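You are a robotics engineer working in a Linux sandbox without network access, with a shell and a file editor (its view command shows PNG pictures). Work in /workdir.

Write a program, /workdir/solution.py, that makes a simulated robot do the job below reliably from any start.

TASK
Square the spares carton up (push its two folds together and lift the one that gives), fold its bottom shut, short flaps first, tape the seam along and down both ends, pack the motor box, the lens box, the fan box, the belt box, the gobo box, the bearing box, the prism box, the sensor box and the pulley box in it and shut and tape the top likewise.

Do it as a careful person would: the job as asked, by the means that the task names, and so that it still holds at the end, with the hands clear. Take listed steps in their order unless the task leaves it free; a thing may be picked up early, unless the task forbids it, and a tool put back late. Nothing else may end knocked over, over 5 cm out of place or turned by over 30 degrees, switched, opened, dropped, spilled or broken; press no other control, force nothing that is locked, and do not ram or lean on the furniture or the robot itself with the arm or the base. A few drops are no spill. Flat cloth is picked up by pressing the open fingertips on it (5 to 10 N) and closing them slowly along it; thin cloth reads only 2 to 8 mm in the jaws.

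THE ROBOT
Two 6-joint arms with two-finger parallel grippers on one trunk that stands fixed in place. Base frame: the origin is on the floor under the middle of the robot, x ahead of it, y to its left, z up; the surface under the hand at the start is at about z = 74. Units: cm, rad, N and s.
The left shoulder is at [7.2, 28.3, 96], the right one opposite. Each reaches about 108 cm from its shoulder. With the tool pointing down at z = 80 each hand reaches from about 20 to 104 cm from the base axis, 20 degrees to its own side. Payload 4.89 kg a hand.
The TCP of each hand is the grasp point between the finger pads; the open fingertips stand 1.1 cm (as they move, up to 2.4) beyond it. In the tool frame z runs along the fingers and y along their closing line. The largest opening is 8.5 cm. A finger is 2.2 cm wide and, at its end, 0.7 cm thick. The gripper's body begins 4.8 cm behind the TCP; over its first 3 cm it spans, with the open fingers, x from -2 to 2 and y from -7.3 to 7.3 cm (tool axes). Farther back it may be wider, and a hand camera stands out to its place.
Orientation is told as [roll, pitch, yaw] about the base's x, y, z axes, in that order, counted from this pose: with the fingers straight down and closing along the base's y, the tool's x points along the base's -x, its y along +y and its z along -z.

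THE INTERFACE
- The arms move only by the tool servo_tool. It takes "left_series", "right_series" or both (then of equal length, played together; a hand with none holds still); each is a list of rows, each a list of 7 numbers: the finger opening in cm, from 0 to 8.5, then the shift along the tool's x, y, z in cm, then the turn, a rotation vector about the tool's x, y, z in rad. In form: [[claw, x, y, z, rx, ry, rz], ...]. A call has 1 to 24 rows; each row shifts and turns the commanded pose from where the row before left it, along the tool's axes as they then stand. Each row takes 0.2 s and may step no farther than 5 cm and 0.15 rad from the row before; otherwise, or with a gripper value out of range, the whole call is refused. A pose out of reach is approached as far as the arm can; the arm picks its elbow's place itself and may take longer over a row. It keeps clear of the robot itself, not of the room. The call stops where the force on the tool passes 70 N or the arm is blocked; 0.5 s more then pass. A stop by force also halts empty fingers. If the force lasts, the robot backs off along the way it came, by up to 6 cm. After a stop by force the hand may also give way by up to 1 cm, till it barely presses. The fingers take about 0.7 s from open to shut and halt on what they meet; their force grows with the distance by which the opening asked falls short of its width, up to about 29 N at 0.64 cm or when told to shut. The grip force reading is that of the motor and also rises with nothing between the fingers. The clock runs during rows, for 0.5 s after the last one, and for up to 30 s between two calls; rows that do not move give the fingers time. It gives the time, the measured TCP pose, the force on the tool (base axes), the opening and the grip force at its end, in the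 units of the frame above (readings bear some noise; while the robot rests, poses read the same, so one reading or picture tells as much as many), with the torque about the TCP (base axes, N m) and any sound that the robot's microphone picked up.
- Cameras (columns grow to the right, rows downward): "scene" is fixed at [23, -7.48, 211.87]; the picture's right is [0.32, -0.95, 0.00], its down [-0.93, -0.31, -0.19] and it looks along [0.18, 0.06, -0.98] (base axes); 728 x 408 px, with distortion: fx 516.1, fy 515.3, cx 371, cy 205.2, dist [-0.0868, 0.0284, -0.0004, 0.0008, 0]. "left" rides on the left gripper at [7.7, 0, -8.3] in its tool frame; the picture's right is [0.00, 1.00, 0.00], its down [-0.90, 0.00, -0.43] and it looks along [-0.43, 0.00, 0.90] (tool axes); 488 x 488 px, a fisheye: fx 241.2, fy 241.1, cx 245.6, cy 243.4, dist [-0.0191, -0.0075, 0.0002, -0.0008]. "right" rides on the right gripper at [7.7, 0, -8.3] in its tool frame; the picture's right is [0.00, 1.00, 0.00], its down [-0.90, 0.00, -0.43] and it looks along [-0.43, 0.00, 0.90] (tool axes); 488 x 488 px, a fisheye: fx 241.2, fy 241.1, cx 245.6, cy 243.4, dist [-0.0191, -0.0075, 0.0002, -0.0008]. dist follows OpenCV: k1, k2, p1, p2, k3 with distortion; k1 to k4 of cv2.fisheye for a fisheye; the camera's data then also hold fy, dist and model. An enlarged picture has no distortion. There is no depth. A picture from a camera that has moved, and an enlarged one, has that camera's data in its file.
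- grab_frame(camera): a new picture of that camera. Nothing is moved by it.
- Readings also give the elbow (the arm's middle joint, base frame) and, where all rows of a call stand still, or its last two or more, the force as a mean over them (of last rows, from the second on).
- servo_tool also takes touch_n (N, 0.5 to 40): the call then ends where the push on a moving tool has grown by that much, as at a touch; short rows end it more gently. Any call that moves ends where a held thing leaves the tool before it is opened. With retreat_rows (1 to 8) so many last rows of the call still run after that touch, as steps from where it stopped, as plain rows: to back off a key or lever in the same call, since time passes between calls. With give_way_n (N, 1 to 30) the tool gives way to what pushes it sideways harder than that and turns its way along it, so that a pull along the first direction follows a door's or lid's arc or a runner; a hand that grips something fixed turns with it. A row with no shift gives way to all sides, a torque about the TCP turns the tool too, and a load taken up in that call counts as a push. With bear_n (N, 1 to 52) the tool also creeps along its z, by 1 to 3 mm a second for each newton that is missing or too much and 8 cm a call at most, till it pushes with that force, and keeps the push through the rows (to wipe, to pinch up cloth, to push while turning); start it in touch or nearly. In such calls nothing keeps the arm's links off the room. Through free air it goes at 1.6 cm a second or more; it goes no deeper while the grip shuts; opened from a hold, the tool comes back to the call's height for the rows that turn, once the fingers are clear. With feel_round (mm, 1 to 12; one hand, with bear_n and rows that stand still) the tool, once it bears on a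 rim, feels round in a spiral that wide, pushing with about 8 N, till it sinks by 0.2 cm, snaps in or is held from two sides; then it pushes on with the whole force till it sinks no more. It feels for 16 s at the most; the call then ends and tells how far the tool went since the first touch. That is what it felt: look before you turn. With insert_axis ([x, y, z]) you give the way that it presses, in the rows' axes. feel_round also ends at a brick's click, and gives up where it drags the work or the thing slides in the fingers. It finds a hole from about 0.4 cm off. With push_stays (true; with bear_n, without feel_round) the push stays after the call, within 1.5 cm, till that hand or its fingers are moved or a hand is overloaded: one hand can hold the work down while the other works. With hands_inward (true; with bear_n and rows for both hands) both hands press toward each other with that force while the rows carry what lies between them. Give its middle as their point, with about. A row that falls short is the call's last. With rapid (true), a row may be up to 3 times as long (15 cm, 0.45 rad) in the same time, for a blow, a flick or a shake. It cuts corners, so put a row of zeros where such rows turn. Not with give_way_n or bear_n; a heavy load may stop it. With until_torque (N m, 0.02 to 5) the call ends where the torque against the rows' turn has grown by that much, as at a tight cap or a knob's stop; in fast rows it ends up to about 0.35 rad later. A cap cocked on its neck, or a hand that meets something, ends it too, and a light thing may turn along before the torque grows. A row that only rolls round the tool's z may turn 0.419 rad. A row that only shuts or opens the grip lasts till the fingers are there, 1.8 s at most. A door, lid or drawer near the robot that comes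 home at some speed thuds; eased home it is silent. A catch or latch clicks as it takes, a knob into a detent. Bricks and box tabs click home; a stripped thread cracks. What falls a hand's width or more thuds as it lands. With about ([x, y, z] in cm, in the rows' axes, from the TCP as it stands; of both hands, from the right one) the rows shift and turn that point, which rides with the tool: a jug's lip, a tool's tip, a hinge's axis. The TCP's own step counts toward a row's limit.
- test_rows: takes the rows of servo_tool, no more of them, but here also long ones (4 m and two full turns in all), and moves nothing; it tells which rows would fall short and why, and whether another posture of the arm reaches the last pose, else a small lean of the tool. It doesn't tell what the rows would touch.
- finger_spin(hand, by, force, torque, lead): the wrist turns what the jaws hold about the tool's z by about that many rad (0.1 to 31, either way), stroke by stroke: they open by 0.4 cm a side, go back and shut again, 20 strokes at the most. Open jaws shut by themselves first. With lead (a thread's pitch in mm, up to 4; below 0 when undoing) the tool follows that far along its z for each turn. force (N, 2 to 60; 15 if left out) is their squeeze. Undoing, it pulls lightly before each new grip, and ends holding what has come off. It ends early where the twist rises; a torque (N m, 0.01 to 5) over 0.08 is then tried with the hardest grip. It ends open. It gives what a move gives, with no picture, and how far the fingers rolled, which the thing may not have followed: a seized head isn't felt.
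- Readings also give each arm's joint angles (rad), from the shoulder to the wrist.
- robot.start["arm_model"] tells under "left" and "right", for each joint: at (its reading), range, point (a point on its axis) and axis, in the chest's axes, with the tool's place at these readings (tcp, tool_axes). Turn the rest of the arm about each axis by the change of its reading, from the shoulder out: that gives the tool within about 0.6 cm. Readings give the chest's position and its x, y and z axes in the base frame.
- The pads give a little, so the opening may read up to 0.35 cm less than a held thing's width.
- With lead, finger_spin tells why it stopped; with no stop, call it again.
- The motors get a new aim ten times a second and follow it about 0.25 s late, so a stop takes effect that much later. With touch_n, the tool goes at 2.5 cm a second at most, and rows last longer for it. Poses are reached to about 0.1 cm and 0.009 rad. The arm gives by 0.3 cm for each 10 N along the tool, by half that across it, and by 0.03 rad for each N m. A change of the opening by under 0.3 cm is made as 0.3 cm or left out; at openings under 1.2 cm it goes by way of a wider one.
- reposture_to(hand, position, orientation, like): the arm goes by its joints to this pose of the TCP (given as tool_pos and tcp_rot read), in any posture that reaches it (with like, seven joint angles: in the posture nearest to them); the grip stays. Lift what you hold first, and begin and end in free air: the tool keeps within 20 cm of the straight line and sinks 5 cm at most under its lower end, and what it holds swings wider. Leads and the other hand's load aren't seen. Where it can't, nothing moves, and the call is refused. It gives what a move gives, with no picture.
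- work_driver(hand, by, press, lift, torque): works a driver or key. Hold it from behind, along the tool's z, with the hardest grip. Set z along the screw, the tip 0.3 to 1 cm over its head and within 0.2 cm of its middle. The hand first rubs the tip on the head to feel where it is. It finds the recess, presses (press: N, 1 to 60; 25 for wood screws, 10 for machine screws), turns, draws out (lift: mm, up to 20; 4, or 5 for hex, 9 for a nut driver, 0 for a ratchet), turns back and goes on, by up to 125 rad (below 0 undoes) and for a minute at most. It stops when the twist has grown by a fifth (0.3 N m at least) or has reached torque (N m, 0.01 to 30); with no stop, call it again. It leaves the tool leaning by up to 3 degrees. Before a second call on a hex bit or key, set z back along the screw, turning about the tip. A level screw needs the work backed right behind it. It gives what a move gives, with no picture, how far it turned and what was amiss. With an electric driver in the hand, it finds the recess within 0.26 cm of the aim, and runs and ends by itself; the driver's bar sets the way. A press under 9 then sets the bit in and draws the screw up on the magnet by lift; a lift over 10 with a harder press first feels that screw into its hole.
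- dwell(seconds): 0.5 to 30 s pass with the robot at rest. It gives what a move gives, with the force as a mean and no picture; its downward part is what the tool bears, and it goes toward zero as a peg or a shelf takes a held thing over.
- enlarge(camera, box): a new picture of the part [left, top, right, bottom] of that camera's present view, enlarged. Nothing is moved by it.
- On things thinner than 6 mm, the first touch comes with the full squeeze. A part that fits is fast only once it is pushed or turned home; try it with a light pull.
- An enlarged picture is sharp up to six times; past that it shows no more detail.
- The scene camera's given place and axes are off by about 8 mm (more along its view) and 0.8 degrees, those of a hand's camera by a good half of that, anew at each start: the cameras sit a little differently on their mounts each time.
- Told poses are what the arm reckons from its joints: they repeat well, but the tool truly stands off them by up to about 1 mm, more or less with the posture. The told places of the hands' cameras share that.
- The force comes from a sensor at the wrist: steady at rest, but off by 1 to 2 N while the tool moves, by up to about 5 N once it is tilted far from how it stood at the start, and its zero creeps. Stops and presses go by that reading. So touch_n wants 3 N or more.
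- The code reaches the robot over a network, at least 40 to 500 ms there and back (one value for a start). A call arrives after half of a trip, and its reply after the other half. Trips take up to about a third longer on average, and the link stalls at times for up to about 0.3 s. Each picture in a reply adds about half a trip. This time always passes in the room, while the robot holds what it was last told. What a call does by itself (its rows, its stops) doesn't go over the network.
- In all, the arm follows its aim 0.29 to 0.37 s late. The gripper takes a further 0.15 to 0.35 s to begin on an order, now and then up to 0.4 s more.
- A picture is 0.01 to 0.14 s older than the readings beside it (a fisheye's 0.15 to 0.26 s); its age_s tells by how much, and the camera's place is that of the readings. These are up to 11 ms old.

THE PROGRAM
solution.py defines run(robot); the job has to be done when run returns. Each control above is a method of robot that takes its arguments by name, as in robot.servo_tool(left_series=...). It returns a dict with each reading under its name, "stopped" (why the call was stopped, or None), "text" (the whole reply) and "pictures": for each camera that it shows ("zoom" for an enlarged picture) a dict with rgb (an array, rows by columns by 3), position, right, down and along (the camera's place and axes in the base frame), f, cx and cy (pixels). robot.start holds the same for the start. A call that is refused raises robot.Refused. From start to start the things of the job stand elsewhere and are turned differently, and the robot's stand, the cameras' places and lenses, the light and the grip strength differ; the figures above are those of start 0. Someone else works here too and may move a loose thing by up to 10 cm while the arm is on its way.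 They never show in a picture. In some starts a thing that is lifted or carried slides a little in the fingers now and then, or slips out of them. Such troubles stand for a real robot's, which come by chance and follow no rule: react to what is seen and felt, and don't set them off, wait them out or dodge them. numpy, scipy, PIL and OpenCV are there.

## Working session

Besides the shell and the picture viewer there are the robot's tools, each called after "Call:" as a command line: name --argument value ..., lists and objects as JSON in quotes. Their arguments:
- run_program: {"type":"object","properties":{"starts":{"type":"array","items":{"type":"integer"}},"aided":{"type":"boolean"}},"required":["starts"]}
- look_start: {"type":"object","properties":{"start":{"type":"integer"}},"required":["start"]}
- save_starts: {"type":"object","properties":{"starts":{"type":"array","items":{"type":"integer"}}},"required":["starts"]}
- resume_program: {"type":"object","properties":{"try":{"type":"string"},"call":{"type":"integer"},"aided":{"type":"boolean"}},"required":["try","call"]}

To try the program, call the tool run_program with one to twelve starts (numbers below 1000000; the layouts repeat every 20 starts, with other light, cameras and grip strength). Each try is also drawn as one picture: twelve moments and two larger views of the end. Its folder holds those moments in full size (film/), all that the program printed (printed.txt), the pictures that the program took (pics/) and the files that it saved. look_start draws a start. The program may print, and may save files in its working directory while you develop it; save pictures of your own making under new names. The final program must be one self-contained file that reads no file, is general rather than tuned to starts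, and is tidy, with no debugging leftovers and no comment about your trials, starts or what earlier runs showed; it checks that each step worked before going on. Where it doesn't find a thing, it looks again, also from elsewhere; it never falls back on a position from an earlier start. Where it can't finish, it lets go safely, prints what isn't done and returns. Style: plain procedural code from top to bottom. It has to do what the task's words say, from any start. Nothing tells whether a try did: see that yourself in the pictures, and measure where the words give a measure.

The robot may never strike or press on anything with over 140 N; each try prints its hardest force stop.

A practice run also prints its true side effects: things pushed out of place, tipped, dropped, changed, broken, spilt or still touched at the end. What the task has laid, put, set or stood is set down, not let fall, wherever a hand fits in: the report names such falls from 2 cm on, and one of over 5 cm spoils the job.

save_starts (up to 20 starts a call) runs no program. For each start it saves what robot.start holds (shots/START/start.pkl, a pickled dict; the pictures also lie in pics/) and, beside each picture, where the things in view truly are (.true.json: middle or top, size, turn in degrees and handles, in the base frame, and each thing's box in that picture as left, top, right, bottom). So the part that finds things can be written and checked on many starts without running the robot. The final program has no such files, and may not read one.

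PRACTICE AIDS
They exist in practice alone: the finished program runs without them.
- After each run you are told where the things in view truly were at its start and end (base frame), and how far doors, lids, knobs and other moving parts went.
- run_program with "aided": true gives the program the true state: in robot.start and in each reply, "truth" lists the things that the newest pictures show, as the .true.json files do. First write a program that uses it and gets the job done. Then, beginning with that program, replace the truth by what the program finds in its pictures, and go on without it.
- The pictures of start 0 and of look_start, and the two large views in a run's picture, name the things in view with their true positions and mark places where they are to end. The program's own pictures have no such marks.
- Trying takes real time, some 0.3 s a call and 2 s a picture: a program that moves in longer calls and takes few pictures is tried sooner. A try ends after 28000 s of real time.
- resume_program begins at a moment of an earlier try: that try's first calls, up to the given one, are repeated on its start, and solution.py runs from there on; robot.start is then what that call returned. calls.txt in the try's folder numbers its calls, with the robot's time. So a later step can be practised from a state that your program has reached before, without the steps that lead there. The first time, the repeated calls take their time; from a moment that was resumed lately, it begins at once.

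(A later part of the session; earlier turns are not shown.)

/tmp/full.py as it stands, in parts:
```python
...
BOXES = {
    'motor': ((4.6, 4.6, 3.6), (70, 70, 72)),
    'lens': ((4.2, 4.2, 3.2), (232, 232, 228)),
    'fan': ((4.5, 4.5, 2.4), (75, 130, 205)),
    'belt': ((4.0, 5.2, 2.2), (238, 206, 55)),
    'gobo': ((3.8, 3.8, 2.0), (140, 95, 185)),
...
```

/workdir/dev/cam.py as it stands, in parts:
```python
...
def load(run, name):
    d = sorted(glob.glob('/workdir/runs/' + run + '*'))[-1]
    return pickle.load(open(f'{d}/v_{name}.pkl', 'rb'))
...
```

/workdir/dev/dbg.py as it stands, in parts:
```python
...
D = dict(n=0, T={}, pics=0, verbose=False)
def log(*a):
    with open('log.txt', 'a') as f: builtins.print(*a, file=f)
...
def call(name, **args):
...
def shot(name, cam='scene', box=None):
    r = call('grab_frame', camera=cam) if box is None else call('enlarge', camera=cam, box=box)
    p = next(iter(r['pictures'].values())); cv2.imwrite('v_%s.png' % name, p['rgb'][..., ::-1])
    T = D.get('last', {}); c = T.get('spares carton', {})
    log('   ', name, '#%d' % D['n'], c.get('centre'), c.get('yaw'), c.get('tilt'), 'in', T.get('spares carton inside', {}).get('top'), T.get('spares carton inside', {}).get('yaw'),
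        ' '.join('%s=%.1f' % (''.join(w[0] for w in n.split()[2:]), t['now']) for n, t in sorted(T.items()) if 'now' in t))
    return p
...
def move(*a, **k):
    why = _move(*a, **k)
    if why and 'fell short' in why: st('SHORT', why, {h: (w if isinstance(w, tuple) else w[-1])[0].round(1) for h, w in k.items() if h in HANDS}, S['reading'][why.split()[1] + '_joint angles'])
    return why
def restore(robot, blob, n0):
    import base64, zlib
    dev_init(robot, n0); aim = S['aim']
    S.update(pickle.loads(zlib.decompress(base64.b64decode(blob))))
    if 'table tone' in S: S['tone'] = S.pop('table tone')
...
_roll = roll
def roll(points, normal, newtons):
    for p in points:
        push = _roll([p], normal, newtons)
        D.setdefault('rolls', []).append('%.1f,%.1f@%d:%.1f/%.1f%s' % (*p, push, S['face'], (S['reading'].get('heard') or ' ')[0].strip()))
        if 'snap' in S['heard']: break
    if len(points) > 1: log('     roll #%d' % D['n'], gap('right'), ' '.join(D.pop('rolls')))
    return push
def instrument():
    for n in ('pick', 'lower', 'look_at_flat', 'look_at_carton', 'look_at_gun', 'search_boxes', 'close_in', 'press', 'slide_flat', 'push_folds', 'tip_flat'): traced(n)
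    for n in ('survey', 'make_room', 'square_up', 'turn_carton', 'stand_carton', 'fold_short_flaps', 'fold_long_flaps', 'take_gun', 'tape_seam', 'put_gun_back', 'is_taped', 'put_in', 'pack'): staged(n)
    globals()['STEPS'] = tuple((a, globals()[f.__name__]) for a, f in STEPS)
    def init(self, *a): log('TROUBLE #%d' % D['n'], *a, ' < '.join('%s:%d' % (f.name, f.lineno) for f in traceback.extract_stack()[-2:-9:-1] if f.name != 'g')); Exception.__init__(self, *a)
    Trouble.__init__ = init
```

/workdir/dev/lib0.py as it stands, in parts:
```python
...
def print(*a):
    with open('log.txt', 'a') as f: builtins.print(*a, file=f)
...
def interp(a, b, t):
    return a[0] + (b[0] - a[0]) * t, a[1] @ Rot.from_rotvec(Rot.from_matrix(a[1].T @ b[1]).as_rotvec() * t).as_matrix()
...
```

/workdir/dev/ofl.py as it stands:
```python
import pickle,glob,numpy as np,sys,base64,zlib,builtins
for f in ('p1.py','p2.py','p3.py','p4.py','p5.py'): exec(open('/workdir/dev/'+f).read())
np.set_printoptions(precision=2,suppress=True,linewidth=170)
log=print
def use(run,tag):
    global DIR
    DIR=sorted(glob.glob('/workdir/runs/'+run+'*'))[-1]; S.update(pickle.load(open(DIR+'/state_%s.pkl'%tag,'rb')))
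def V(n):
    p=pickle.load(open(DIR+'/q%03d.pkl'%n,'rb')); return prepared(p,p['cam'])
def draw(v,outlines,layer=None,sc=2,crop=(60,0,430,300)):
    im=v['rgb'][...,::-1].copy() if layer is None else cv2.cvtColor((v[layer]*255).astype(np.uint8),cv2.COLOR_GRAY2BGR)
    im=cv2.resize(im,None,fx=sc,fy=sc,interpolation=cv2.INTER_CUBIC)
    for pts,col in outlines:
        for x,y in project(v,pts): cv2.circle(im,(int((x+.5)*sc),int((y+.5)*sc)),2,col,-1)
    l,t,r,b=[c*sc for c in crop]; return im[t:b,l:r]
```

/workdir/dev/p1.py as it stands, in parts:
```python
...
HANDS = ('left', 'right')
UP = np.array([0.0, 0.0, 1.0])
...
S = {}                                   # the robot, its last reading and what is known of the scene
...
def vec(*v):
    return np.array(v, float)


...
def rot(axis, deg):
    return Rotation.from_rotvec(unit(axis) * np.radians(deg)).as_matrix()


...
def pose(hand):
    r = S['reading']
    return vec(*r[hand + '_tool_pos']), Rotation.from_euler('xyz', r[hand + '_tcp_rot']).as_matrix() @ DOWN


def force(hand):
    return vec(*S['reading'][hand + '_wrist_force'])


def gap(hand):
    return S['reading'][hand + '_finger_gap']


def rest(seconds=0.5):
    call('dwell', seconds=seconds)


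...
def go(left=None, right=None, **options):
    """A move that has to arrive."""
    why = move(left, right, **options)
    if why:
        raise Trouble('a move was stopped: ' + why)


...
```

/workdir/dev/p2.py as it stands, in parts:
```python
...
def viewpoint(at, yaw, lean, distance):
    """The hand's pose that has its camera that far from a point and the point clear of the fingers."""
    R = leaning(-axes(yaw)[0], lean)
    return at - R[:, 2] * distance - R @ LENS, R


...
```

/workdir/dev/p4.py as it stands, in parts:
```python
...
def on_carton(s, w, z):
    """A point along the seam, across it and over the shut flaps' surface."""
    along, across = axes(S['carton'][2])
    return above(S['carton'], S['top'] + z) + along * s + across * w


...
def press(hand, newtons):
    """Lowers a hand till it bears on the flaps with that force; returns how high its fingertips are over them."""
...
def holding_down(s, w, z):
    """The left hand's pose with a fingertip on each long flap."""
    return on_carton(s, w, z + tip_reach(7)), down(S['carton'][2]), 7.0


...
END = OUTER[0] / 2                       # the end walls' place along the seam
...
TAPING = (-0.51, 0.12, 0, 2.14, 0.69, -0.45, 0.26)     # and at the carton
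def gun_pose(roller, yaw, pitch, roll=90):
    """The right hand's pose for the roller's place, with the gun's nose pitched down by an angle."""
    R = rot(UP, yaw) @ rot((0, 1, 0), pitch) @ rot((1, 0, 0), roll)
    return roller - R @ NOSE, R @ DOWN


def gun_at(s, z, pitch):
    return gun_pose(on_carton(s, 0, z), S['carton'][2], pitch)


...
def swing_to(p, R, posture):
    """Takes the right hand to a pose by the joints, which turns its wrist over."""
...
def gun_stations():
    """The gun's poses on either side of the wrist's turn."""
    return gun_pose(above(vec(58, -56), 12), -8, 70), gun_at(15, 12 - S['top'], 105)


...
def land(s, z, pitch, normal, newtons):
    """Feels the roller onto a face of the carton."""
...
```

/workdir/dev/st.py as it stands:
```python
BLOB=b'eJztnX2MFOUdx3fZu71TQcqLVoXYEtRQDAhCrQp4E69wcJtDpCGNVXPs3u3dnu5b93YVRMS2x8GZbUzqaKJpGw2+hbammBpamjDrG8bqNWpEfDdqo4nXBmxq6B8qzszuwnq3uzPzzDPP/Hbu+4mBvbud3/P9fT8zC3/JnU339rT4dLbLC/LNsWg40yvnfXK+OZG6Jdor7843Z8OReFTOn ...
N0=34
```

```bash
cd /workdir/dev; python3 rs.py 064_start111 take_gun1; cat > t2.py <<'EOF'
def peek(tag):
    shot(tag, 'scene', [330,90,490,250])
    g = D['T'].get('tape gun', {})
    log('       gun', g.get('centre'), g.get('yaw'), g.get('tilt'), 'F', (force('right')-S['idle']) @ rot(UP, S['carton'][2]), 'T', vec(*S['reading']['right_ft_torque']) @ rot(UP, S['carton'][2]))
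def run(robot):
    restore(robot, BLOB, N0); instrument()
    leg = 5.6
    swing_to(*gun_stations()[1], TAPING)
    S['heard'] = ''
    press('left', 26)
    land(END, -leg, 110, (1, 0), 5.5)
    roll([(END, z, 110) for z in (-leg, *np.linspace(-leg, 0.6, 10))], (1, 0), 5.5)
    go(right=[gun_at(11.7, 1.7, 105), gun_at(10.8, 2.0, 75)], step=1, turn=0.08)
    land(10.6, 0, 70, (0, 1), 7)
    roll([(s, 0, 70) for s in (10.4, 10, 9, 8)], (0, 1), 9)
    go(left=[holding_down(-7, 0, 7), holding_down(-7, 18, 11)])
    for s in (6.5, 4.5, 2, -0.5, -3):
        S['heard'] = ''
        p = roll([(s, 0, 66)], (0, 1), 9)
        log(s, p, S['face'], S['heard'], (force('right')-S['idle']) @ rot(UP, S['carton'][2]), vec(*S['reading']['right_ft_torque']) @ rot(UP, S['carton'][2]))
        if 'rip' not in S['heard']: break
    peek('a')
    move(left=viewpoint(on_carton(s, 0, 1), -75, 65, 24))
    rest(); shot('l', 'left')
    for s2 in (s+1, s+2, s+3, s+4, s+5, s+4, s+3, s+2, s+1, s, s-1, s-2, s-3):
        S['heard'] = ''
        p = roll([(s2, 0, 66)], (0, 1), 9)
        log(s2, p, S['face'], S['heard'], (force('right')-S['idle']) @ rot(UP, S['carton'][2]))
    peek('b')
    shot('l2', 'left')
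EOF
./mk.sh p1.py p2.py p3.py p4.py p5.py dbg.py st.py t2.py
```

```text
/workdir/runs/064_start111 225
```

Call:
resume_program --try "064_start111" --call 225 --aided true

```text
start 111: the program ran to its end; ended at 533 s after 55 calls; force stops 0; side effects: sp gun is still touched; picture: runs/065_start111/film.png
truly, at the start (base frame, cm): spares carton middle [40.0, -27.4, 74.2], turned -56.0 degrees; motor box middle [36.1, -5.7, 75.8], turned -121.0 degrees; spares carton inside top [36.5, -29.7, 81.8], turned -56.0 degrees; lens box middle [65.3, -6.7, 75.6], turned 130.0 degrees; fan box middle [56.4, 1.8, 75.2], turned 169.0 degrees; belt box middle [66.7, 5.2, 75.1], turned 162.0 degrees; gobo box middle [37.3, 15.4, 75.0], turned -40.0 degrees; bearing box middle [46.9, 16.1, 75.4], turned 150.0 degrees; prism box middle [55.8, -17.0, 75.5], turned -173.0 degrees; sensor box middle [50.3, -5.3, 75.0], turned -117.0 degrees; pulley box middle [35.5, 5.4, 75.3], turned 162.0 degrees; red tape gun middle [59.5, -63.6, 76.9], turned 26.0 degrees; spares carton back top flap middle [55.5, -35.1, 75.1], turned to 0.0 degrees (shut 90.0, open 0.0); spares carton back wall middle [48.3, -39.9, 75.1], turned to 178.0 degrees (shut 90.0, open 0.0); spares carton back bottom flap middle [41.2, -44.6, 75.1], turned to 0.0 degrees (shut 90.0, open 0.0); carton leaflet middle [85.6, -23.7, 87.3], turned -97.0 degrees
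truly, at the end (base frame, cm): spares carton middle [44.3, -19.7, 86.4], turned -55.0 degrees; motor box middle [35.0, 26.6, 75.8], turned -145.0 degrees; spares carton inside top [50.6, -15.3, 90.6], turned -55.0 degrees; lens box middle [62.0, 21.3, 75.6], turned 126.0 degrees; fan box middle [56.3, 14.7, 75.2], turned 126.0 degrees; belt box middle [66.7, 14.7, 75.1], turned 125.0 degrees; gobo box middle [37.3, 15.4, 75.0], turned -40.0 degrees; bearing box middle [46.9, 16.1, 75.4], turned 150.0 degrees; prism box middle [68.6, 26.0, 75.5], turned -145.0 degrees; pulley box middle [41.6, 22.6, 75.3], turned 125.0 degrees; red tape gun middle [47.2, -9.0, 107.5], turned -51.0 degrees; spares carton left bottom flap middle [46.4, -9.5, 90.8], turned to 90.0 degrees (shut 90.0, open 0.0); spares carton back bottom flap middle [54.0, -13.5, 91.2], turned to 90.1 degrees (shut 90.0, open 0.0); spares carton left wall middle [44.3, -6.3, 86.4], turned to 87.9 degrees (shut 90.0, open 0.0); spares carton front bottom flap middle [47.4, -17.5, 91.2], turned to 90.3 degrees (shut 90.0, open 0.0); spares carton back wall middle [57.2, -11.3, 86.4], turned to 92.1 degrees (shut 90.0, open 0.0)
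truly, parts that move: spares carton back top flap turns from 90 (shut) to 0 (open) degrees: 0 at the start, 0 to 0 on the way, 0 at the end; spares carton back wall turns from 90 (shut) to 0 (open) degrees: 178 at the start, 70.8 to 178 on the way, 92.1 at the end; spares carton back bottom flap turns from 90 (shut) to 0 (open) degrees: 0 at the start, -0.3 to 90.3 on the way, 90.1 at the end; spares carton left top flap turns from 90 (shut) to 0 (open) degrees: 0 at the start, 0 to 0 on the way, 0 at the end; spares carton front top flap turns from 90 (shut) to 0 (open) degrees: 0 at the start, 0 to 0.1 on the way, 0.1 at the end; spares carton left wall turns from 90 (shut) to 0 (open) degrees: 2 at the start, 2 to 109.2 on the way, 87.9 at the end; spares carton front bottom flap turns from 90 (shut) to 0 (open) degrees: 0 at the start, 0 to 90.4 on the way, 90.3 at the end; spares carton left bottom flap turns from 90 (shut) to 0 (open) degrees: 0 at the start, 0 to 92.3 on the way, 90 at the end
```

```bash
cd /workdir/runs/065_start111; cat log.txt | cut -c1-300; cd /workdir/dev; python3 - <<'EOF'
import cv2,numpy as np
d='/workdir/runs/065_start111/'
ims=[cv2.resize(cv2.imread(d+'v_%s.png'%n),(600,600)) for n in ('a','l','b','l2')]
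cv2.imwrite('/tmp/m.png',np.vstack([np.hstack(ims[:2]),np.hstack(ims[2:])]))
EOF
```

```text
  press('left', 26) #227 -> -1.097635748165255
     roll #243 2.21 11.3,-5.6@110:0.9/1.9 11.3,-5.6@110:2.9/1.6 11.3,-5.6@110:4.7/1.4 11.3,-5.6@110:4.7/1.4 11.3,-5.6@110:5.2/1.3 11.3,-4.9@110:4.3/1.2 11.3,-4.2@110:4.7/1.2 11.3,-3.5@110:4.6/1.1r 11.3,-2.8@110:5.0/1.1 11.3,-2.2@110:5.1/1.0 11.3,-1.5@110:5.5/1.0r 11.3,-0.8@110:5.0/1.0 11.3,-0.1@110:
     roll #254 2.21 10.6,0.0@70:-0.3/1.9 10.6,0.0@70:0.3/1.6 10.6,0.0@70:1.4/1.4 10.6,0.0@70:8.3/1.2r 10.4,0.0@70:7.5/1.2 10.0,0.0@70:8.1/1.2 9.0,0.0@70:9.0/1.2 8.0,0.0@70:9.6/1.2r
6.5 10.6 1.2344061869884104 rip [ 1.44 -0.38 10.6 ] [ 0.19 -0.57  0.19]
4.5 9.899999999999999 1.2610996921830913 rip [ 1.54 -0.93  9.9 ] [ 0.16 -0.48  0.2 ]
2 9.899999999999999 1.287793197377772 rip [ 1.85 -0.66  9.9 ] [ 0.19 -0.5   0.27]
-0.5 7.8999999999999995 1.255167802139829 rip [ 1.04 -0.95  7.9 ] [ 0.17 -0.34  0.16]
-3 9.1 1.2581337471614602 rip [ 1.8  -0.74  9.1 ] [ 0.1  -0.4   0.25]
    a #262 [44.3, -19.7, 86.4] -55.0 90 in [50.6, -15.3, 90.6] -55.0 bbf=90.2 bw=92.1 fbf=90.3 lbf=90.0
       gun None None None F [ 1.8  -0.74  9.1 ] T [ 0.1  -0.4   0.25]
    l #265 [44.3, -19.7, 86.4] -55.0 90 in [50.6, -15.3, 90.6] -55.0 bbf=90.2 fbf=90.3 lbf=90.0 lw=87.9
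-2 9.899999999999999 1.284827252356141  [-1.22 -0.38  9.9 ]
-1 10.2 1.3204185926157153 rip [-1.06 -0.13 10.2 ]
0 8.1 1.2937250874210344 rip [-0.67 -0.27  8.1 ]
1 9.899999999999999 1.3204185926157153  [-1.28 -0.1   9.9 ]
2 10.5 1.364907767940183 rip [-1.   -0.05 10.5 ]
1 7.199999999999999 1.3115207575508216 rip [ 1.71 -0.68  7.2 ]
0 7.3 1.2610996921830913  [ 1.38 -0.46  7.3 ]
-1 9.5 1.2759294172912472 rip [ 1.77 -0.96  9.5 ]
-2 7.199999999999999 1.2225424069018858  [1.58 0.01 7.2 ]
-3 8.7 1.2136445718369921 rip [ 1.71 -1.04  8.7 ]
-4 8.6 1.2017807917504673  [ 0.99 -0.68  8.6 ]
-5 8.899999999999999 1.198814846728836 rip [ 2.13 -0.97  8.9 ]
-6 9.8 1.2225424069018855 rip [ 1.77 -0.24  9.8 ]
    b #279 [44.3, -19.7, 86.4] -55.0 90 in [50.6, -15.3, 90.6] -55.0 bbf=90.1 fbf=90.3 lbf=90.0 lw=87.9
       gun None None None F [ 1.77 -0.24  9.8 ] T [ 0.18 -0.5   0.22]
    l2 #280 [44.3, -19.7, 86.4] -55.0 90 in [50.6, -15.3, 90.6] -55.0 bbf=90.1 fbf=90.3 lbf=90.0 lw=87.9
```

View /tmp/m.png

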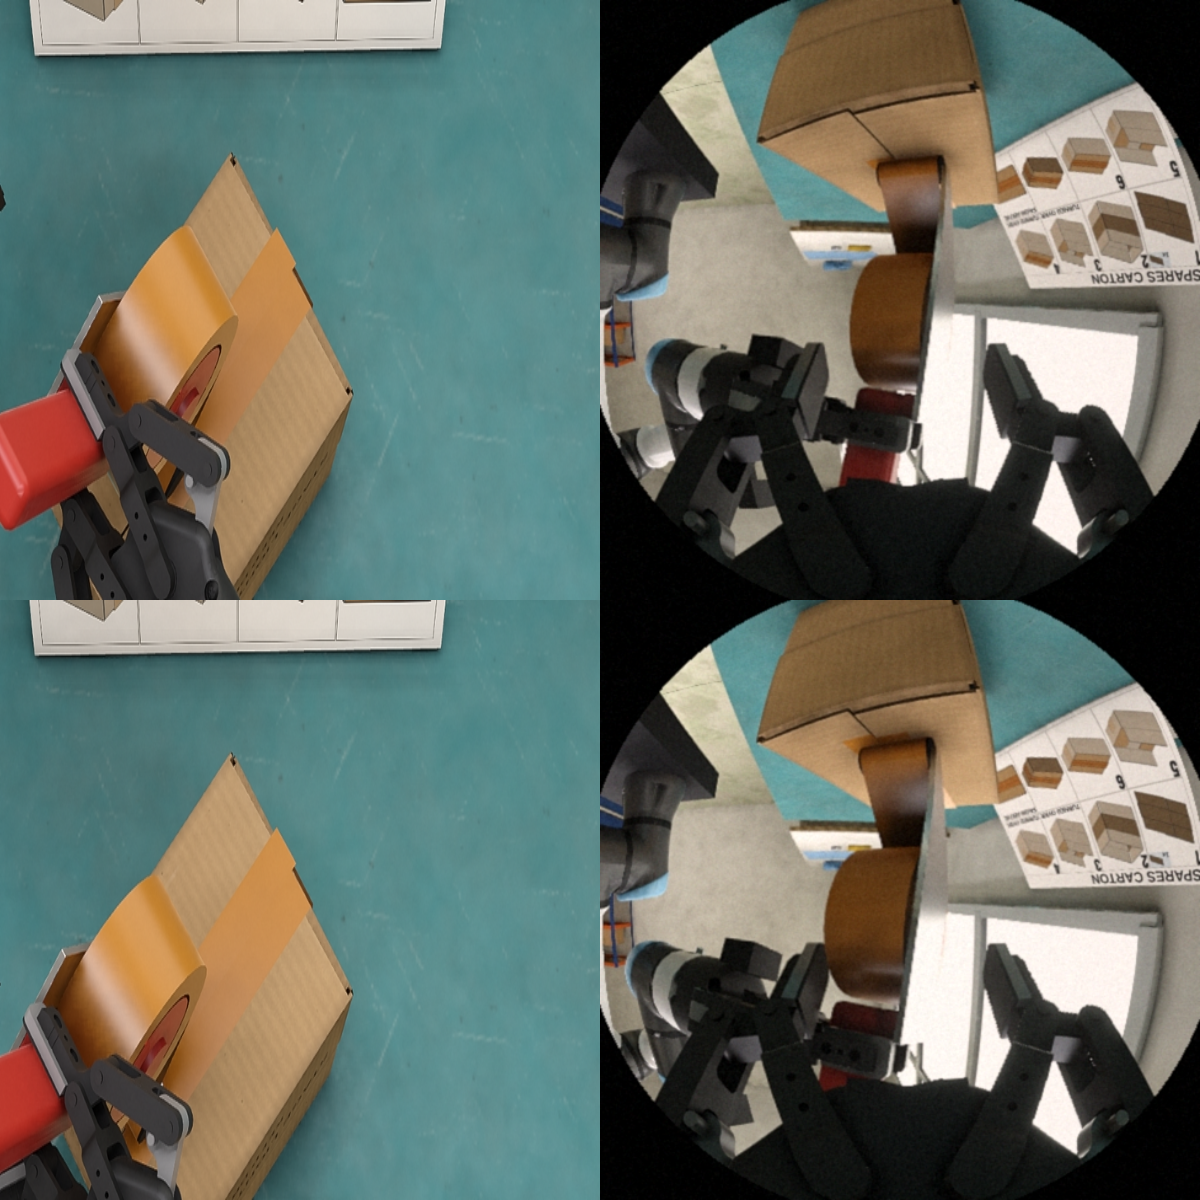

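```bash
cd /workdir/dev; cat > t2.py <<'EOF'
def gun_at(s, z, pitch):
    return gun_pose(on_carton(s, S.get('w', 0), z), S['carton'][2], pitch)
def peek():
    call('grab_frame', camera='left')
    g = D['T'].get('red tape gun', {}); c = D['T']['spares carton inside']
    d = (vec(*g['centre']) - vec(*c['top'])) @ rot(UP, c['yaw'])
    return d.round(2), g.get('yaw'), c['yaw'], c['top']
def run(robot):
    restore(robot, BLOB, 280); instrument()
    S['aim'] = {h: pose(h) for h in HANDS}
    S['face'] = 1.22
    move(right=gun_at(-6, 2.2, 66), step=1); rest(); S['idle'] = force('right')
    for w in (0, -0.6, -1.2, -1.8, -2.4, -3.0, -3.6, -1.2, 0.3, 0.6, 1.0, 1.5):
        S['w'] = w
        move(right=gun_at(-6, 2.0, 66), step=1)
        out = []
        for s in (-6, -4, -2, 0, -2, -4, -6):
            S['heard'] = ''
            p = _roll([(s, 0, 66)], (0, 1), 9)
            out.append('%.1f%s' % (p, S['heard']))
        log(w, out, peek(), (force('right')-S['idle']) @ rot(UP, S['carton'][2]), vec(*S['reading']['right_ft_torque']) @ rot(UP, S['carton'][2]))
        move(right=gun_at(-6, 2.0, 66), step=1)
EOF
./mk.sh p1.py p2.py p3.py p4.py p5.py dbg.py st.py t2.py
```

```text
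(no output)
```

Call:
resume_program --try "065_start111" --call 280 --aided true

```text
start 111: the program ran to its end; ended at 697 s after 122 calls; force stops 0; side effects: sp gun is still touched; picture: runs/066_start111/film.png
truly, at the start (base frame, cm): spares carton middle [40.0, -27.4, 74.2], turned -56.0 degrees; motor box middle [36.1, -5.7, 75.8], turned -121.0 degrees; spares carton inside top [36.5, -29.7, 81.8], turned -56.0 degrees; lens box middle [65.3, -6.7, 75.6], turned 130.0 degrees; fan box middle [56.4, 1.8, 75.2], turned 169.0 degrees; belt box middle [66.7, 5.2, 75.1], turned 162.0 degrees; gobo box middle [37.3, 15.4, 75.0], turned -40.0 degrees; bearing box middle [46.9, 16.1, 75.4], turned 150.0 degrees; prism box middle [55.8, -17.0, 75.5], turned -173.0 degrees; sensor box middle [50.3, -5.3, 75.0], turned -117.0 degrees; pulley box middle [35.5, 5.4, 75.3], turned 162.0 degrees; red tape gun middle [59.5, -63.6, 76.9], turned 26.0 degrees; spares carton back top flap middle [55.5, -35.1, 75.1], turned to 0.0 degrees (shut 90.0, open 0.0); spares carton back wall middle [48.3, -39.9, 75.1], turned to 178.0 degrees (shut 90.0, open 0.0); spares carton back bottom flap middle [41.2, -44.6, 75.1], turned to 0.0 degrees (shut 90.0, open 0.0); carton leaflet middle [85.6, -23.7, 87.3], turned -97.0 degrees
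truly, at the end (base frame, cm): spares carton middle [44.3, -19.7, 86.4], turned -55.0 degrees; motor box middle [35.0, 26.6, 75.8], turned -145.0 degrees; spares carton inside top [50.6, -15.3, 90.6], turned -55.0 degrees; lens box middle [62.0, 21.3, 75.6], turned 126.0 degrees; fan box middle [56.3, 14.7, 75.2], turned 126.0 degrees; belt box middle [66.7, 14.7, 75.1], turned 125.0 degrees; gobo box middle [37.3, 15.4, 75.0], turned -40.0 degrees; bearing box middle [46.9, 16.1, 75.4], turned 150.0 degrees; prism box middle [68.6, 26.0, 75.5], turned -145.0 degrees; sensor box middle [52.3, 22.1, 75.0], turned -145.0 degrees; pulley box middle [41.6, 22.6, 75.3], turned 125.0 degrees; red tape gun middle [48.3, -8.3, 108.1], turned -56.0 degrees; spares carton left bottom flap middle [46.4, -9.6, 90.8], turned to 89.9 degrees (shut 90.0, open 0.0); spares carton back bottom flap middle [54.0, -13.5, 91.2], turned to 90.2 degrees (shut 90.0, open 0.0); spares carton left wall middle [44.3, -6.4, 86.4], turned to 87.9 degrees (shut 90.0, open 0.0); spares carton front bottom flap middle [47.4, -17.5, 91.2], turned to 90.1 degrees (shut 90.0, open 0.0)
truly, parts that move: spares carton back top flap turns from 90 (shut) to 0 (open) degrees: 0 at the start, 0 to 0 on the way, 0 at the end; spares carton back wall turns from 90 (shut) to 0 (open) degrees: 178 at the start, 92 to 178 on the way, 92.1 at the end; spares carton back bottom flap turns from 90 (shut) to 0 (open) degrees: 0 at the start, 0 to 90.3 on the way, 90.2 at the end; spares carton left bottom flap turns from 90 (shut) to 0 (open) degrees: 90 at the start, 89.8 to 90 on the way, 89.9 at the end; spares carton left wall turns from 90 (shut) to 0 (open) degrees: 88 at the start, 87.9 to 88 on the way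, 87.9 at the end; spares carton front bottom flap turns from 90 (shut) to 0 (open) degrees: 90.3 at the start, 90.1 to 90.3 on the way, 90.1 at the end; spares carton right bottom flap turns from 90 (shut) to 0 (open) degrees: 89.9 at the start, 89.8 to 89.9 on the way, 89.9 at the end; spares carton left top flap turns from 90 (shut) to 0 (open) degrees: 0 at the start, 0 to 0 on the way, 0 at the end
```

```bash
cd /workdir/runs/066_start111; cat log.txt | cut -c1-300
```

```text
0 ['6.9', '8.9rip', '7.7rip', '11.2rip', '7.9rip', '6.5rip', '9.0rip'] (array([-7.23,  0.66, 16.9 ]), -58.0, -55.0, [50.6, -15.3, 90.6]) [1.86 0.06 9.  ] [ 0.39 -0.45  0.22]
-0.6 ['8.4', '10.2rip', '9.4rip', '8.9rip', '9.1rip', '9.8rip', '7.0rip'] (array([-7.32,  0.  , 16.9 ]), -58.0, -55.0, [50.6, -15.3, 90.6]) [ 1.08 -0.01  7.  ] [ 0.28 -0.26  0.16]
-1.2 ['10.5', '9.4rip', '10.1rip', '10.5rip', '7.8rip', '6.8rip', '9.9rip'] (array([-7.23, -0.56, 16.9 ]), -58.0, -55.0, [50.6, -15.3, 90.6]) [ 1.63 -0.27  9.9 ] [ 0.34 -0.49  0.2 ]
-1.8 ['8.6', '10.2rip', '9.5rip', '11.0', '7.7', '7.5', '6.6'] (array([-7.32, -1.22, 16.9 ]), -58.0, -55.0, [50.6, -15.3, 90.6]) [1.58 0.01 6.6 ] [ 0.33 -0.25  0.22]
-2.4 ['11.5', '10.2', '10.4', '10.0', '6.9', '7.4', '9.4'] (array([-7.31, -1.72, 16.9 ]), -58.0, -55.0, [50.6, -15.3, 90.6]) [ 1.69 -0.18  9.4 ] [ 0.34 -0.46  0.22]
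-3.0 ['10.0', '9.4', '10.3', '10.2', '6.9', '8.6', '7.3'] (array([-7.41, -2.38, 16.9 ]), -58.0, -55.0, [50.6, -15.3, 90.6]) [1.53 0.29 7.3 ] [ 0.32 -0.29  0.2 ]
-3.6 ['9.0', '10.5', '9.5', '10.2', '6.5', '9.9', '6.6'] (array([-7.45, -2.96, 16.9 ]), -58.0, -55.0, [50.6, -15.3, 90.6]) [1.55 0.15 6.6 ] [ 0.35 -0.24  0.24]
-1.2 ['16.6rip', '12.2rip', '10.7rip', '10.8rip', '6.3rip', '8.5rip', '9.2rip'] (array([-7.31, -0.5 , 16.9 ]), -54.0, -55.0, [50.6, -15.3, 90.6]) [ 1.8  -0.02  9.2 ] [ 0.26 -0.42  0.26]
0.3 ['8.0', '9.5rip', '9.2rip', '9.4rip', '6.8rip', '9.2rip', '8.2rip'] (array([-7.22,  1.03, 16.9 ]), -55.0, -55.0, [50.6, -15.3, 90.6]) [1.86 0.06 8.2 ] [ 0.3  -0.37  0.27]
0.6 ['9.6', '11.0rip', '9.7rip', '9.7rip', '7.3rip', '8.0rip', '7.5rip'] (array([-7.35,  1.36, 16.9 ]), -55.0, -55.0, [50.6, -15.3, 90.6]) [1.78 0.48 7.5 ] [ 0.22 -0.3   0.26]
1.0 ['10.1', '9.6', '11.1', '8.6', '8.0', '6.5', '9.4'] (array([-7.2 ,  1.75, 16.9 ]), -55.0, -55.0, [50.6, -15.3, 90.6]) [1.28 0.46 9.4 ] [ 0.21 -0.44  0.17]
1.5 ['9.7', '10.0', '8.9', '9.7', '6.3', '8.7', '6.7'] (array([-7.27,  2.16, 16.9 ]), -55.0, -55.0, [50.6, -15.3, 90.6]) [1.14 0.07 6.7 ] [ 0.32 -0.31  0.16]
```

```bash
cd /workdir/dev; cat > t2.py <<'EOF'
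def peek(tag):
    call('grab_frame', camera='scene')
    g = D['T'].get('red tape gun', {}); c = D['T']['spares carton inside']
    d = (vec(*g['centre']) - vec(*c['top'])) @ rot(UP, c['yaw'])
    A = rot(UP, S['carton'][2])
    log(tag, 'gun', d.round(2), g.get('yaw'), g.get('tilt'), 'carton', c['yaw'], c['top'], D['T']['spares carton']['centre'], 'FL', force('left') @ A, gap('left'), 'PL', (pose('left')[0] - on_carton(0,0,0)) @ A, 'FR', force('right') @ A)
def run(robot):
    restore(robot, BLOB, N0); instrument()
    leg = 5.6
    peek('start')
    swing_to(*gun_stations()[1], TAPING)
    S['heard'] = ''
    peek('swung')
    press('left', 26)
    peek('pressed')
    land(END, -leg, 110, (1, 0), 5.5)
    peek('landed')
    roll([(END, z, 110) for z in (-leg, *np.linspace(-leg, 0.6, 10))], (1, 0), 5.5)
    peek('wall')
    go(right=[gun_at(11.7, 1.7, 105), gun_at(10.8, 2.0, 75)], step=1, turn=0.08)
    peek('round')
    land(10.6, 0, 70, (0, 1), 7)
    roll([(s, 0, 70) for s in (10.4, 10, 9, 8)], (0, 1), 9)
    peek('s8')
    go(left=[holding_down(-7, 0, 7)])
    peek('left up')
    go(left=[holding_down(-7, 18, 11)])
    peek('left off')
    for s in (6.5, 4.5, 2, -0.5, -3, -5.5, -8, -9.5):
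        roll([(s, 0, 66)], (0, 1), 9); peek(s)
    roll([(-10, 0, pitch) for pitch in (50, 30)], (0, 1), 5)
    peek('p30')
    go(left=[holding_down(6, 16, 11), holding_down(6, 0, 7)])
    go(left=holding_down(6, 0, 1), step=2)
    move(left=holding_down(6, 0, -0.4), step=0.5)
    press('left', 28)
    peek('held')
    roll([(s, 0, 30) for s in (-11, -11.8)], (0, 1), 5)
    go(right=[gun_at(-13.1, 0.8, 30), gun_at(-13.4, 0.5, 5)], step=0.6)
    peek('off')
    land(-END, -1, 5, (-1, 0), 5)
    roll([(-END, -z, np.interp(z, [3, 6], [5, 15])) for z in np.linspace(1.3, leg, 9)], (-1, 0), 5)
    peek('wall2')
EOF
./mk.sh p1.py p2.py p3.py p4.py p5.py dbg.py st.py t2.py
```

```text
(no output)
```

Call:
resume_program --try "064_start111" --call 225 --aided true

```text
start 111: the program ran to its end; ended at 564 s after 87 calls; force stops 0; side effects: sp carton back bottom is still touched; sp carton front bottom is still touched; sp gun is still touched; picture: runs/067_start111/film.png
truly, at the start (base frame, cm): spares carton middle [40.0, -27.4, 74.2], turned -56.0 degrees; motor box middle [36.1, -5.7, 75.8], turned -121.0 degrees; spares carton inside top [36.5, -29.7, 81.8], turned -56.0 degrees; lens box middle [65.3, -6.7, 75.6], turned 130.0 degrees; fan box middle [56.4, 1.8, 75.2], turned 169.0 degrees; belt box middle [66.7, 5.2, 75.1], turned 162.0 degrees; gobo box middle [37.3, 15.4, 75.0], turned -40.0 degrees; bearing box middle [46.9, 16.1, 75.4], turned 150.0 degrees; prism box middle [55.8, -17.0, 75.5], turned -173.0 degrees; sensor box middle [50.3, -5.3, 75.0], turned -117.0 degrees; pulley box middle [35.5, 5.4, 75.3], turned 162.0 degrees; red tape gun middle [59.5, -63.6, 76.9], turned 26.0 degrees; spares carton back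 top flap middle [55.5, -35.1, 75.1], turned to 0.0 degrees (shut 90.0, open 0.0); spares carton back wall middle [48.3, -39.9, 75.1], turned to 178.0 degrees (shut 90.0, open 0.0); spares carton back bottom flap middle [41.2, -44.6, 75.1], turned to 0.0 degrees (shut 90.0, open 0.0); carton leaflet middle [85.6, -23.7, 87.3], turned -97.0 degrees
truly, at the end (base frame, cm): spares carton middle [44.3, -19.7, 86.4], turned -55.0 degrees; motor box middle [35.0, 26.6, 75.8], turned -145.0 degrees; spares carton inside top [50.6, -15.3, 90.6], turned -55.0 degrees; lens box middle [62.0, 21.3, 75.6], turned 126.0 degrees; fan box middle [56.3, 14.7, 75.2], turned 126.0 degrees; belt box middle [66.7, 14.7, 75.1], turned 125.0 degrees; gobo box middle [37.3, 15.4, 75.0], turned -40.0 degrees; bearing box middle [46.9, 16.1, 75.4], turned 150.0 degrees; prism box middle [68.6, 26.0, 75.5], turned -145.0 degrees; sensor box middle [52.3, 22.1, 75.0], turned -145.0 degrees; pulley box middle [41.6, 22.6, 75.3], turned 125.0 degrees; spares carton right bottom flap middle [55.1, -21.5, 90.8], turned to 90.0 degrees (shut 90.0, open 0.0); spares carton back bottom flap middle [54.0, -13.5, 91.2], turned to 90.3 degrees (shut 90.0, open 0.0); red tape gun middle [37.2, 5.6, 94.2], turned -54.0 degrees; spares carton front bottom flap middle [47.4, -17.5, 91.2], turned to 90.3 degrees (shut 90.0, open 0.0); spares carton right wall middle [57.2, -24.7, 86.4], turned to 87.9 degrees (shut 90.0, open 0.0)
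truly, parts that move: spares carton back top flap turns from 90 (shut) to 0 (open) degrees: 0 at the start, 0 to 0 on the way, 0 at the end; spares carton back wall turns from 90 (shut) to 0 (open) degrees: 178 at the start, 92.1 to 178 on the way, 92.1 at the end; spares carton back bottom flap turns from 90 (shut) to 0 (open) degrees: 0 at the start, 0 to 90.3 on the way, 90.3 at the end; spares carton left bottom flap turns from 90 (shut) to 0 (open) degrees: 90 at the start, 89.7 to 90 on the way, 90 at the end; spares carton left wall turns from 90 (shut) to 0 (open) degrees: 88 at the start, 87.9 to 88 on the way, 87.9 at the end; spares carton front bottom flap turns from 90 (shut) to 0 (open) degrees: 90.3 at the start, 90 to 90.3 on the way, 90.3 at the end; spares carton right bottom flap turns from 90 (shut) to 0 (open) degrees: 90 at the start, 89.9 to 90 on the way, 90 at the end; spares carton right wall turns from 90 (shut) to 0 (open) degrees: 87.9 at the start, 87.9 to 87.9 on the way, 87.9 at the end
```

```bash
cd /workdir/runs/067_start111; grep -v "roll #" log.txt | cut -c1-300
```

```text
start gun [ 37.37 -18.11  10.5 ] -10.0 90 carton -55.0 [51.1, -15.0, 90.6] [44.8, -19.4, 86.4] FL [-1.67 -0.68 17.9 ] 7.59 PL [-7.23 -0.98  0.82] FR [ 2.24 -3.46 -5.5 ]
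swung gun [23.69  0.01  7.6 ] 113.0 93 carton -55.0 [51.1, -15.0, 90.6] [44.8, -19.4, 86.4] FL [-1.21 -1.24 16.9 ] 7.59 PL [-7.23 -0.98  0.8 ] FR [ 1.97 -2.43 -5.8 ]
  press('left', 26) #229 -> -1.1026350131772582
pressed gun [23.68  0.51  7.6 ] 115.0 92 carton -55.0 [50.6, -15.3, 90.6] [44.3, -19.7, 86.4] FL [-1.05  0.59 11.5 ] 7.75 PL [-7.2  -0.9   0.23] FR [ 1.75 -2.4  -5.9 ]
landed gun [22.26  0.41  6.9 ] 117.0 92 carton -55.0 [50.6, -15.3, 90.6] [44.3, -19.7, 86.4] FL [-0.69  0.23 10.6 ] 7.75 PL [-7.2  -0.91  0.18] FR [ 5.25 -1.88 -5.4 ]
wall gun [21.46  0.48 13.1 ] 117.0 92 carton -55.0 [50.6, -15.3, 90.6] [44.3, -19.7, 86.4] FL [2.44 0.03 8.3 ] 7.75 PL [-7.15 -0.9   0.1 ] FR [ 6.41 -2.31 -0.8 ]
round gun [12.44  0.69 17.7 ] -47.0 92 carton -55.0 [50.6, -15.3, 90.6] [44.3, -19.7, 86.4] FL [1.86 0.42 8.4 ] 7.75 PL [-7.17 -0.9   0.09] FR [ 1.72 -2.26 -5.3 ]
s8 gun [ 8.12  0.79 17.  ] -50.0 92 carton -55.0 [50.6, -15.3, 90.6] [44.3, -19.7, 86.4] FL [2.23 0.78 7.8 ] 7.73 PL [-7.17 -0.9   0.07] FR [ 2.81 -2.28  3.4 ]
left up gun [ 8.12  0.79 17.  ] -50.0 92 carton -55.0 [50.6, -15.3, 90.6] [44.3, -19.7, 86.4] FL [-0.52  0.48  0.  ] 7.08 PL [-6.99  0.03  8.56] FR [ 1.75 -2.4  -1.1 ]
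left off gun [ 8.12  0.79 17.  ] -50.0 92 carton -55.0 [50.6, -15.3, 90.6] [44.3, -19.7, 86.4] FL [ 0.33  0.14 -0.3 ] 7.08 PL [-7.06 18.01 12.57] FR [ 1.59 -1.93 -1.  ]
6.5 gun [ 5.4   0.74 16.9 ] -50.0 92 carton -55.0 [50.6, -15.3, 90.6] [44.3, -19.7, 86.4] FL [-0.19  0.61 -0.3 ] 7.08 PL [-7.06 17.97 12.55] FR [ 1.94 -2.66  3.6 ]
4.5 gun [ 3.46  0.75 16.9 ] -51.0 92 carton -55.0 [50.6, -15.3, 90.6] [44.3, -19.7, 86.4] FL [-0.06 -0.08 -0.2 ] 7.08 PL [-7.06 17.97 12.55] FR [ 2.63 -2.88  3.8 ]
2 gun [ 0.88  0.73 16.9 ] -51.0 92 carton -55.0 [50.6, -15.3, 90.6] [44.3, -19.7, 86.4] FL [0.01 0.72 0.1 ] 7.08 PL [-7.06 17.97 12.55] FR [ 2.66 -2.66  3.9 ]
-0.5 gun [-1.65  0.79 16.9 ] -51.0 92 carton -55.0 [50.6, -15.3, 90.6] [44.3, -19.7, 86.4] FL [-0.19  0.25 -0.3 ] 7.08 PL [-7.06 17.96 12.55] FR [ 2.22 -2.6   1.3 ]
-3 gun [-4.09  0.79 16.9 ] -51.0 92 carton -55.0 [50.6, -15.3, 90.6] [44.3, -19.7, 86.4] FL [ 0.26  0.55 -0.3 ] 7.08 PL [-7.06 17.97 12.55] FR [ 3.19 -2.42  3.  ]
-5.5 gun [-6.61  0.84 16.9 ] -51.0 92 carton -55.0 [50.6, -15.3, 90.6] [44.3, -19.7, 86.4] FL [-0.05  0.28  0.  ] 7.08 PL [-7.06 17.97 12.55] FR [ 2.97 -2.75  3.3 ]
-8 gun [-9.19  0.82 16.9 ] -51.0 92 carton -55.0 [50.6, -15.3, 90.6] [44.3, -19.7, 86.4] FL [-0.24  0.53 -0.2 ] 7.08 PL [-7.06 17.96 12.55] FR [ 2.47 -2.77  3.2 ]
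-9.5 gun [-10.63   0.85  16.9 ] -52.0 92 carton -55.0 [50.6, -15.3, 90.6] [44.3, -19.7, 86.4] FL [0.09 0.3  0.  ] 7.08 PL [-7.06 17.96 12.55] FR [ 2.77 -2.86  3.4 ]
p30 gun [-19.7    0.98  13.1 ] -54.0 91 carton -55.0 [50.6, -15.3, 90.6] [44.3, -19.7, 86.4] FL [-0.05  0.64 -0.2 ] 7.08 PL [-7.06 17.98 12.55] FR [ 1.84 -2.1  -1.7 ]
  press('left', 28) #291 -> -0.10083947435505967
held gun [-19.65   1.06  13.2 ] -54.0 91 carton -55.0 [50.5, -15.3, 90.6] [44.3, -19.7, 86.4] FL [-3.66 -0.05 25.8 ] 7.43 PL [6.04 0.05 1.33] FR [ 2.   -2.21 -2.2 ]
off gun [-26.83   1.09   7.6 ] -54.0 90 carton -55.0 [50.6, -15.3, 90.6] [44.3, -19.7, 86.4] FL [-3.41  0.51 25.9 ] 7.43 PL [6.05 0.01 1.32] FR [ 1.62 -1.35 -6.  ]
wall2 gun [-24.81   1.01   3.6 ] -54.0 90 carton -55.0 [50.6, -15.3, 90.6] [44.3, -19.7, 86.4] FL [-2.38  0.41 25.8 ] 7.43 PL [6.09 0.01 1.32] FR [-1.78 -2.78 -5.5 ]
```

```bash
cd /workdir/runs; for d in 064_start* 059_start*; do grep -E "roll #.*(@110|@5:|@25:)" $d/log.txt | python3 -c "
import sys,re
out=[]
for l in sys.stdin:
    it=re.findall(r'(-?[\d.]+),(-?[\d.]+)@(\d+):(-?[\d.]+)/(-?[\d.]+)([rs]?)',l)
    out.append('[%s] '%it[-1][2]+' '.join('%s%s%s'%(z,'@'+p if int(p)>20 and int(p)<100 else '',k) for s,z,p,f,face,k in it if k))
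print('$d'[4:],' | '.join(out))
"; done
```

```text
start100 [110] -4.9r -3.5r -1.5r 0.6r | [13] -1.0r -2.4r -4.5r | [48] -5.6@48s | [110] -4.8r -3.6r -1.8r | [11] -1.0r -2.6r -4.8r | [48] -4.8@48s
start102 [110] -4.9r -3.5r -1.5r -0.1r | [13] -1.0r -2.4r -4.5r | [48] -5.6@48s | [110] -4.8r -4.2r -1.8r 0.0r | [11] -1.0r -2.6r -4.4r | [48] -4.8@48s
start104 [110] -1.5r -0.1r | [5]  | [25]  | [110] -4.2r -3.5r -0.8r 0.6r | [13] -1.0r -2.9r -4.5r | [48] -5.6@48s | [110] -4.8r -3.6r -1.2r 0.6r | [11] -1.0r -1.7r -3.9r | [25] -4.8@25s
start106 [110] -4.2r -3.5r -1.5r | [13] -1.0r -2.4r -4.5r | [48] -5.6@48s | [110] -4.8r -4.2s | [5] -1.0r | [25] -4.8@25r
start107 
start108 [110] -4.2r -3.5r -1.5r 0.6r | [13] -1.0r -2.4r -4.5r | [48] -5.6@48s | [110] -4.8r -4.2r -1.8r 0.0r | [11] -1.0r -2.6r -4.8r | [48] -4.8@48s
start109 [110] -4.9r -3.5r -1.5r 0.6r | [13] -1.0r -2.4r -4.5r | [48] -5.6@48s | [110] -4.8r -3.6r -1.8r 0.0r | [11] -1.0r -2.6r -4.4r | [48] -4.8@48s
start110 
start111 [110] -4.2r -3.5r -1.5r 0.6r | [5]  | [25] -5.6@25r | [110] -4.9r -3.5r -1.5r -0.1r | [13] -1.0r -2.4r -4.5r | [48] -5.6@48s | [110] -4.8r -3.6r -1.8r 0.0r | [11] -1.0r -2.6r -4.4r | [48] -4.8@48s
start112 [110] -4.9r -3.5r -1.5r 0.6r | [13] -1.0r -2.4r -4.0r | [48] -5.6@48s | [110] -4.8r -3.6r -1.8r 0.0r | [11] -1.0r -3.0r -4.4r | [48] -4.8@48s
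start113 [110] -4.9r -3.5r -1.5r | [13] -1.0r -2.4r -4.5r | [48] -5.6@48s
start114 [110] -4.2r -2.8r -1.5r 0.6r | [13] -1.0r -2.4r -5.1r | [48] -5.6@48s | [110] -4.8r -3.6r -1.8r | [11] -1.7r -3.9r -4.8s | [25] 
start1 [110] -3.5r -2.0r | [15] -1.0r -2.8r -4.2r | [48] -6.3@48s | [110] -6.3r -5.0s | [5] -1.0r | [25] -6.3@25r
start3 [110] -3.5r -0.5r | [15] -1.0r -2.2r -4.2r | [48] -6.3@48s | [110] -5.0r | [5] -1.0r | [25] -6.3@25r
start5 [110] -3.5r -2.0r | [15] -1.3r -2.8r -4.2r | [48] -6.3@48s | [110] -6.3r -5.0s | [5] -1.0r | [25] -6.3@25r
```

```bash
cd /workdir/dev; for s in 107 110; do echo "## $s"; head -12 ../runs/064_start$s/log.txt | cut -c1-250; done; cat > o6.py <<'EOF'
from ofl import *
import re
for run in sorted(glob.glob('/workdir/runs/064_*')):
    import ofl
    use(run[14:],'survey1')
    qs=sorted(glob.glob(run+'/q*.pkl'))[:14]
    T={}
    for q in qs: T.update(pickle.load(open(q,'rb'))['truth'] or {})
    out=[]
    for n in BOXES:
        t=T.get(n+' box'); b=S['boxes'].get(n)
        if b is None: out.append('%s MISSING %s'%(n,t and t['centre'])); continue
        e=np.linalg.norm(b[0][:2]-t['centre'][:2])
        if e>0.6: out.append('%s mine %s true %s'%(n,b[0],t['centre']))
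    print(run[14:],S['gun'],out)
EOF
python3 o6.py
```

```text
## 107
== survey1 at #34 t56 mine [ 41.96 -14.   -79.31] true [40.5, -7.0, 74.2] -79.0 0 in [36.4, -7.8, 81.8] -79.0 bw=178
  pick('prism', 0) #43 -> (np.float64(-31.806951401183056), 4.0)
  lower(-55, 0, 4.0) #46 -> 0.010000000000005116
  pick('motor', 0) #56 -> (np.float64(-60.43431803788076), 4.6)
  lower(-55, 0, 4.6) #59 -> 0.015000000000000568
  pick('belt', 0) #69 -> (np.float64(-18.73993501806308), 4.0)
  lower(-55, 0, 4.0) #72 -> -0.030000000000001137
#76 SHORT t148 L [ 55.6 -32.2  95.6] [-1.  -0.2 -0.2] 5.29 R [ 48.  -53.9 103.9] [0.3 0.5 0. ] 8.53   the left hand fell short {'left': array([ 51.5, -53.1,  94.5])} [0.829, 1.253, 0.0, 0.047, 1.306, 1.567, -0.129]
#79 SHORT t152 L [ 54.9 -33.   95.2] [-1.2  0.1 -0.6] 6.01 R [ 48.  -53.9 103.9] [0.2 0.1 0. ] 8.53   the left hand fell short {'left': array([ 46.4, -47.1,  81.2])} [0.841, 1.272, 0.0, 0.019, 1.3, 1.567, -0.115]
#80 SHORT t153 L [ 54.8 -32.9  96.1] [-0.7  0.1 -0.6] 6.01 R [ 48.  -53.9 103.9] [0.  0.1 0.2] 8.53   the left hand fell short {} [0.843, 1.257, 0.0, 0.03, 1.3, 1.569, -0.115]
TROUBLE #80 a move was stopped: the left hand fell short go:173 < raise_hands:537 < pick:721 < clear_space:751 < make_room:825
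#81 SHORT t154 L [ 54.8 -32.8  97.2] [-0.7 -0.5 -0.6] 6.01 R [ 48.  -54.  104.6] [ 0.1  0.2 -0.1] 8.53   the left hand fell short {} [0.84, 1.248, 0.0, 0.019, 1.288, 1.562, -0.117]
## 110
== survey1 at #34 t54 mine [  53.16  -27.54 -103.64] true [54.9, -19.9, 74.2] -104.0 0 in [50.8, -18.9, 81.8] -104.0 bw=178
  pick('belt', 0) #43 -> (np.float64(-43.7272305312099), 4.0)
  lower(-55, 0, 4.0) #46 -> 0.05000000000001137
  pick('lens', 0) #56 -> (np.float64(-41.78253057626674), 4.2)
  lower(-55, 0, 4.2) #59 -> -0.08499999999999375
  pick('gobo', 0) #69 -> (np.float64(-16.163242091345296), 3.8)
  lower(-55, 0, 3.8) #72 -> -0.024999999999991473
  pick('motor', 0) #82 -> (np.float64(-13.352243466763497), 4.6)
  lower(-55, 0, 4.6) #85 -> -0.08499999999999375
  pick('fan', 0) #95 -> (np.float64(-72.45133715796806), 4.5)
  lower(-55, 0, 4.5) #98 -> 0.00750000000000739
#102 SHORT t189 L [ 48.7 -36.4  95.7] [1.4 0.  0.8] 5.81 R [ 48.  -54.  103.9] [ 0.3 -0.3 -0.5] 8.53   the left hand fell short {'left': array([ 44.7, -68.3,  94.5])} [0.922, 1.264, 0.0, 0.021, 1.29, 1.573, -0.037]
064_start100 [ 49.82 -46.75   5.88] []
064_start102 [ 55.74 -56.8   20.42] []
064_start104 [ 62.07 -42.65 -11.41] ['bearing mine [ 58.04 -43.38 -35.48] true [54.5, 35.9, 75.4]']
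064_start106 [ 63.71 -65.88  17.53] []
064_start107 [ 49.53 -43.63  27.1 ] ['bearing mine [ 47.08 -46.83 -48.39] true [29.7, 16.8, 75.4]']
064_start108 [ 65.09 -54.55  14.17] []
064_start109 [ 54.93 -51.79   5.71] []
064_start110 [ 53.24 -55.61  18.28] ['bearing mine [ 40.29 -62.04 -39.79] true [38.5, 19.0, 75.4]']
064_start111 [ 59.68 -63.13  27.68] []
064_start112 [ 51.81 -54.01  30.64] []
064_start113 [ 50.99 -55.44  14.19] []
064_start114 [ 43.64 -44.32 -11.87] []
```

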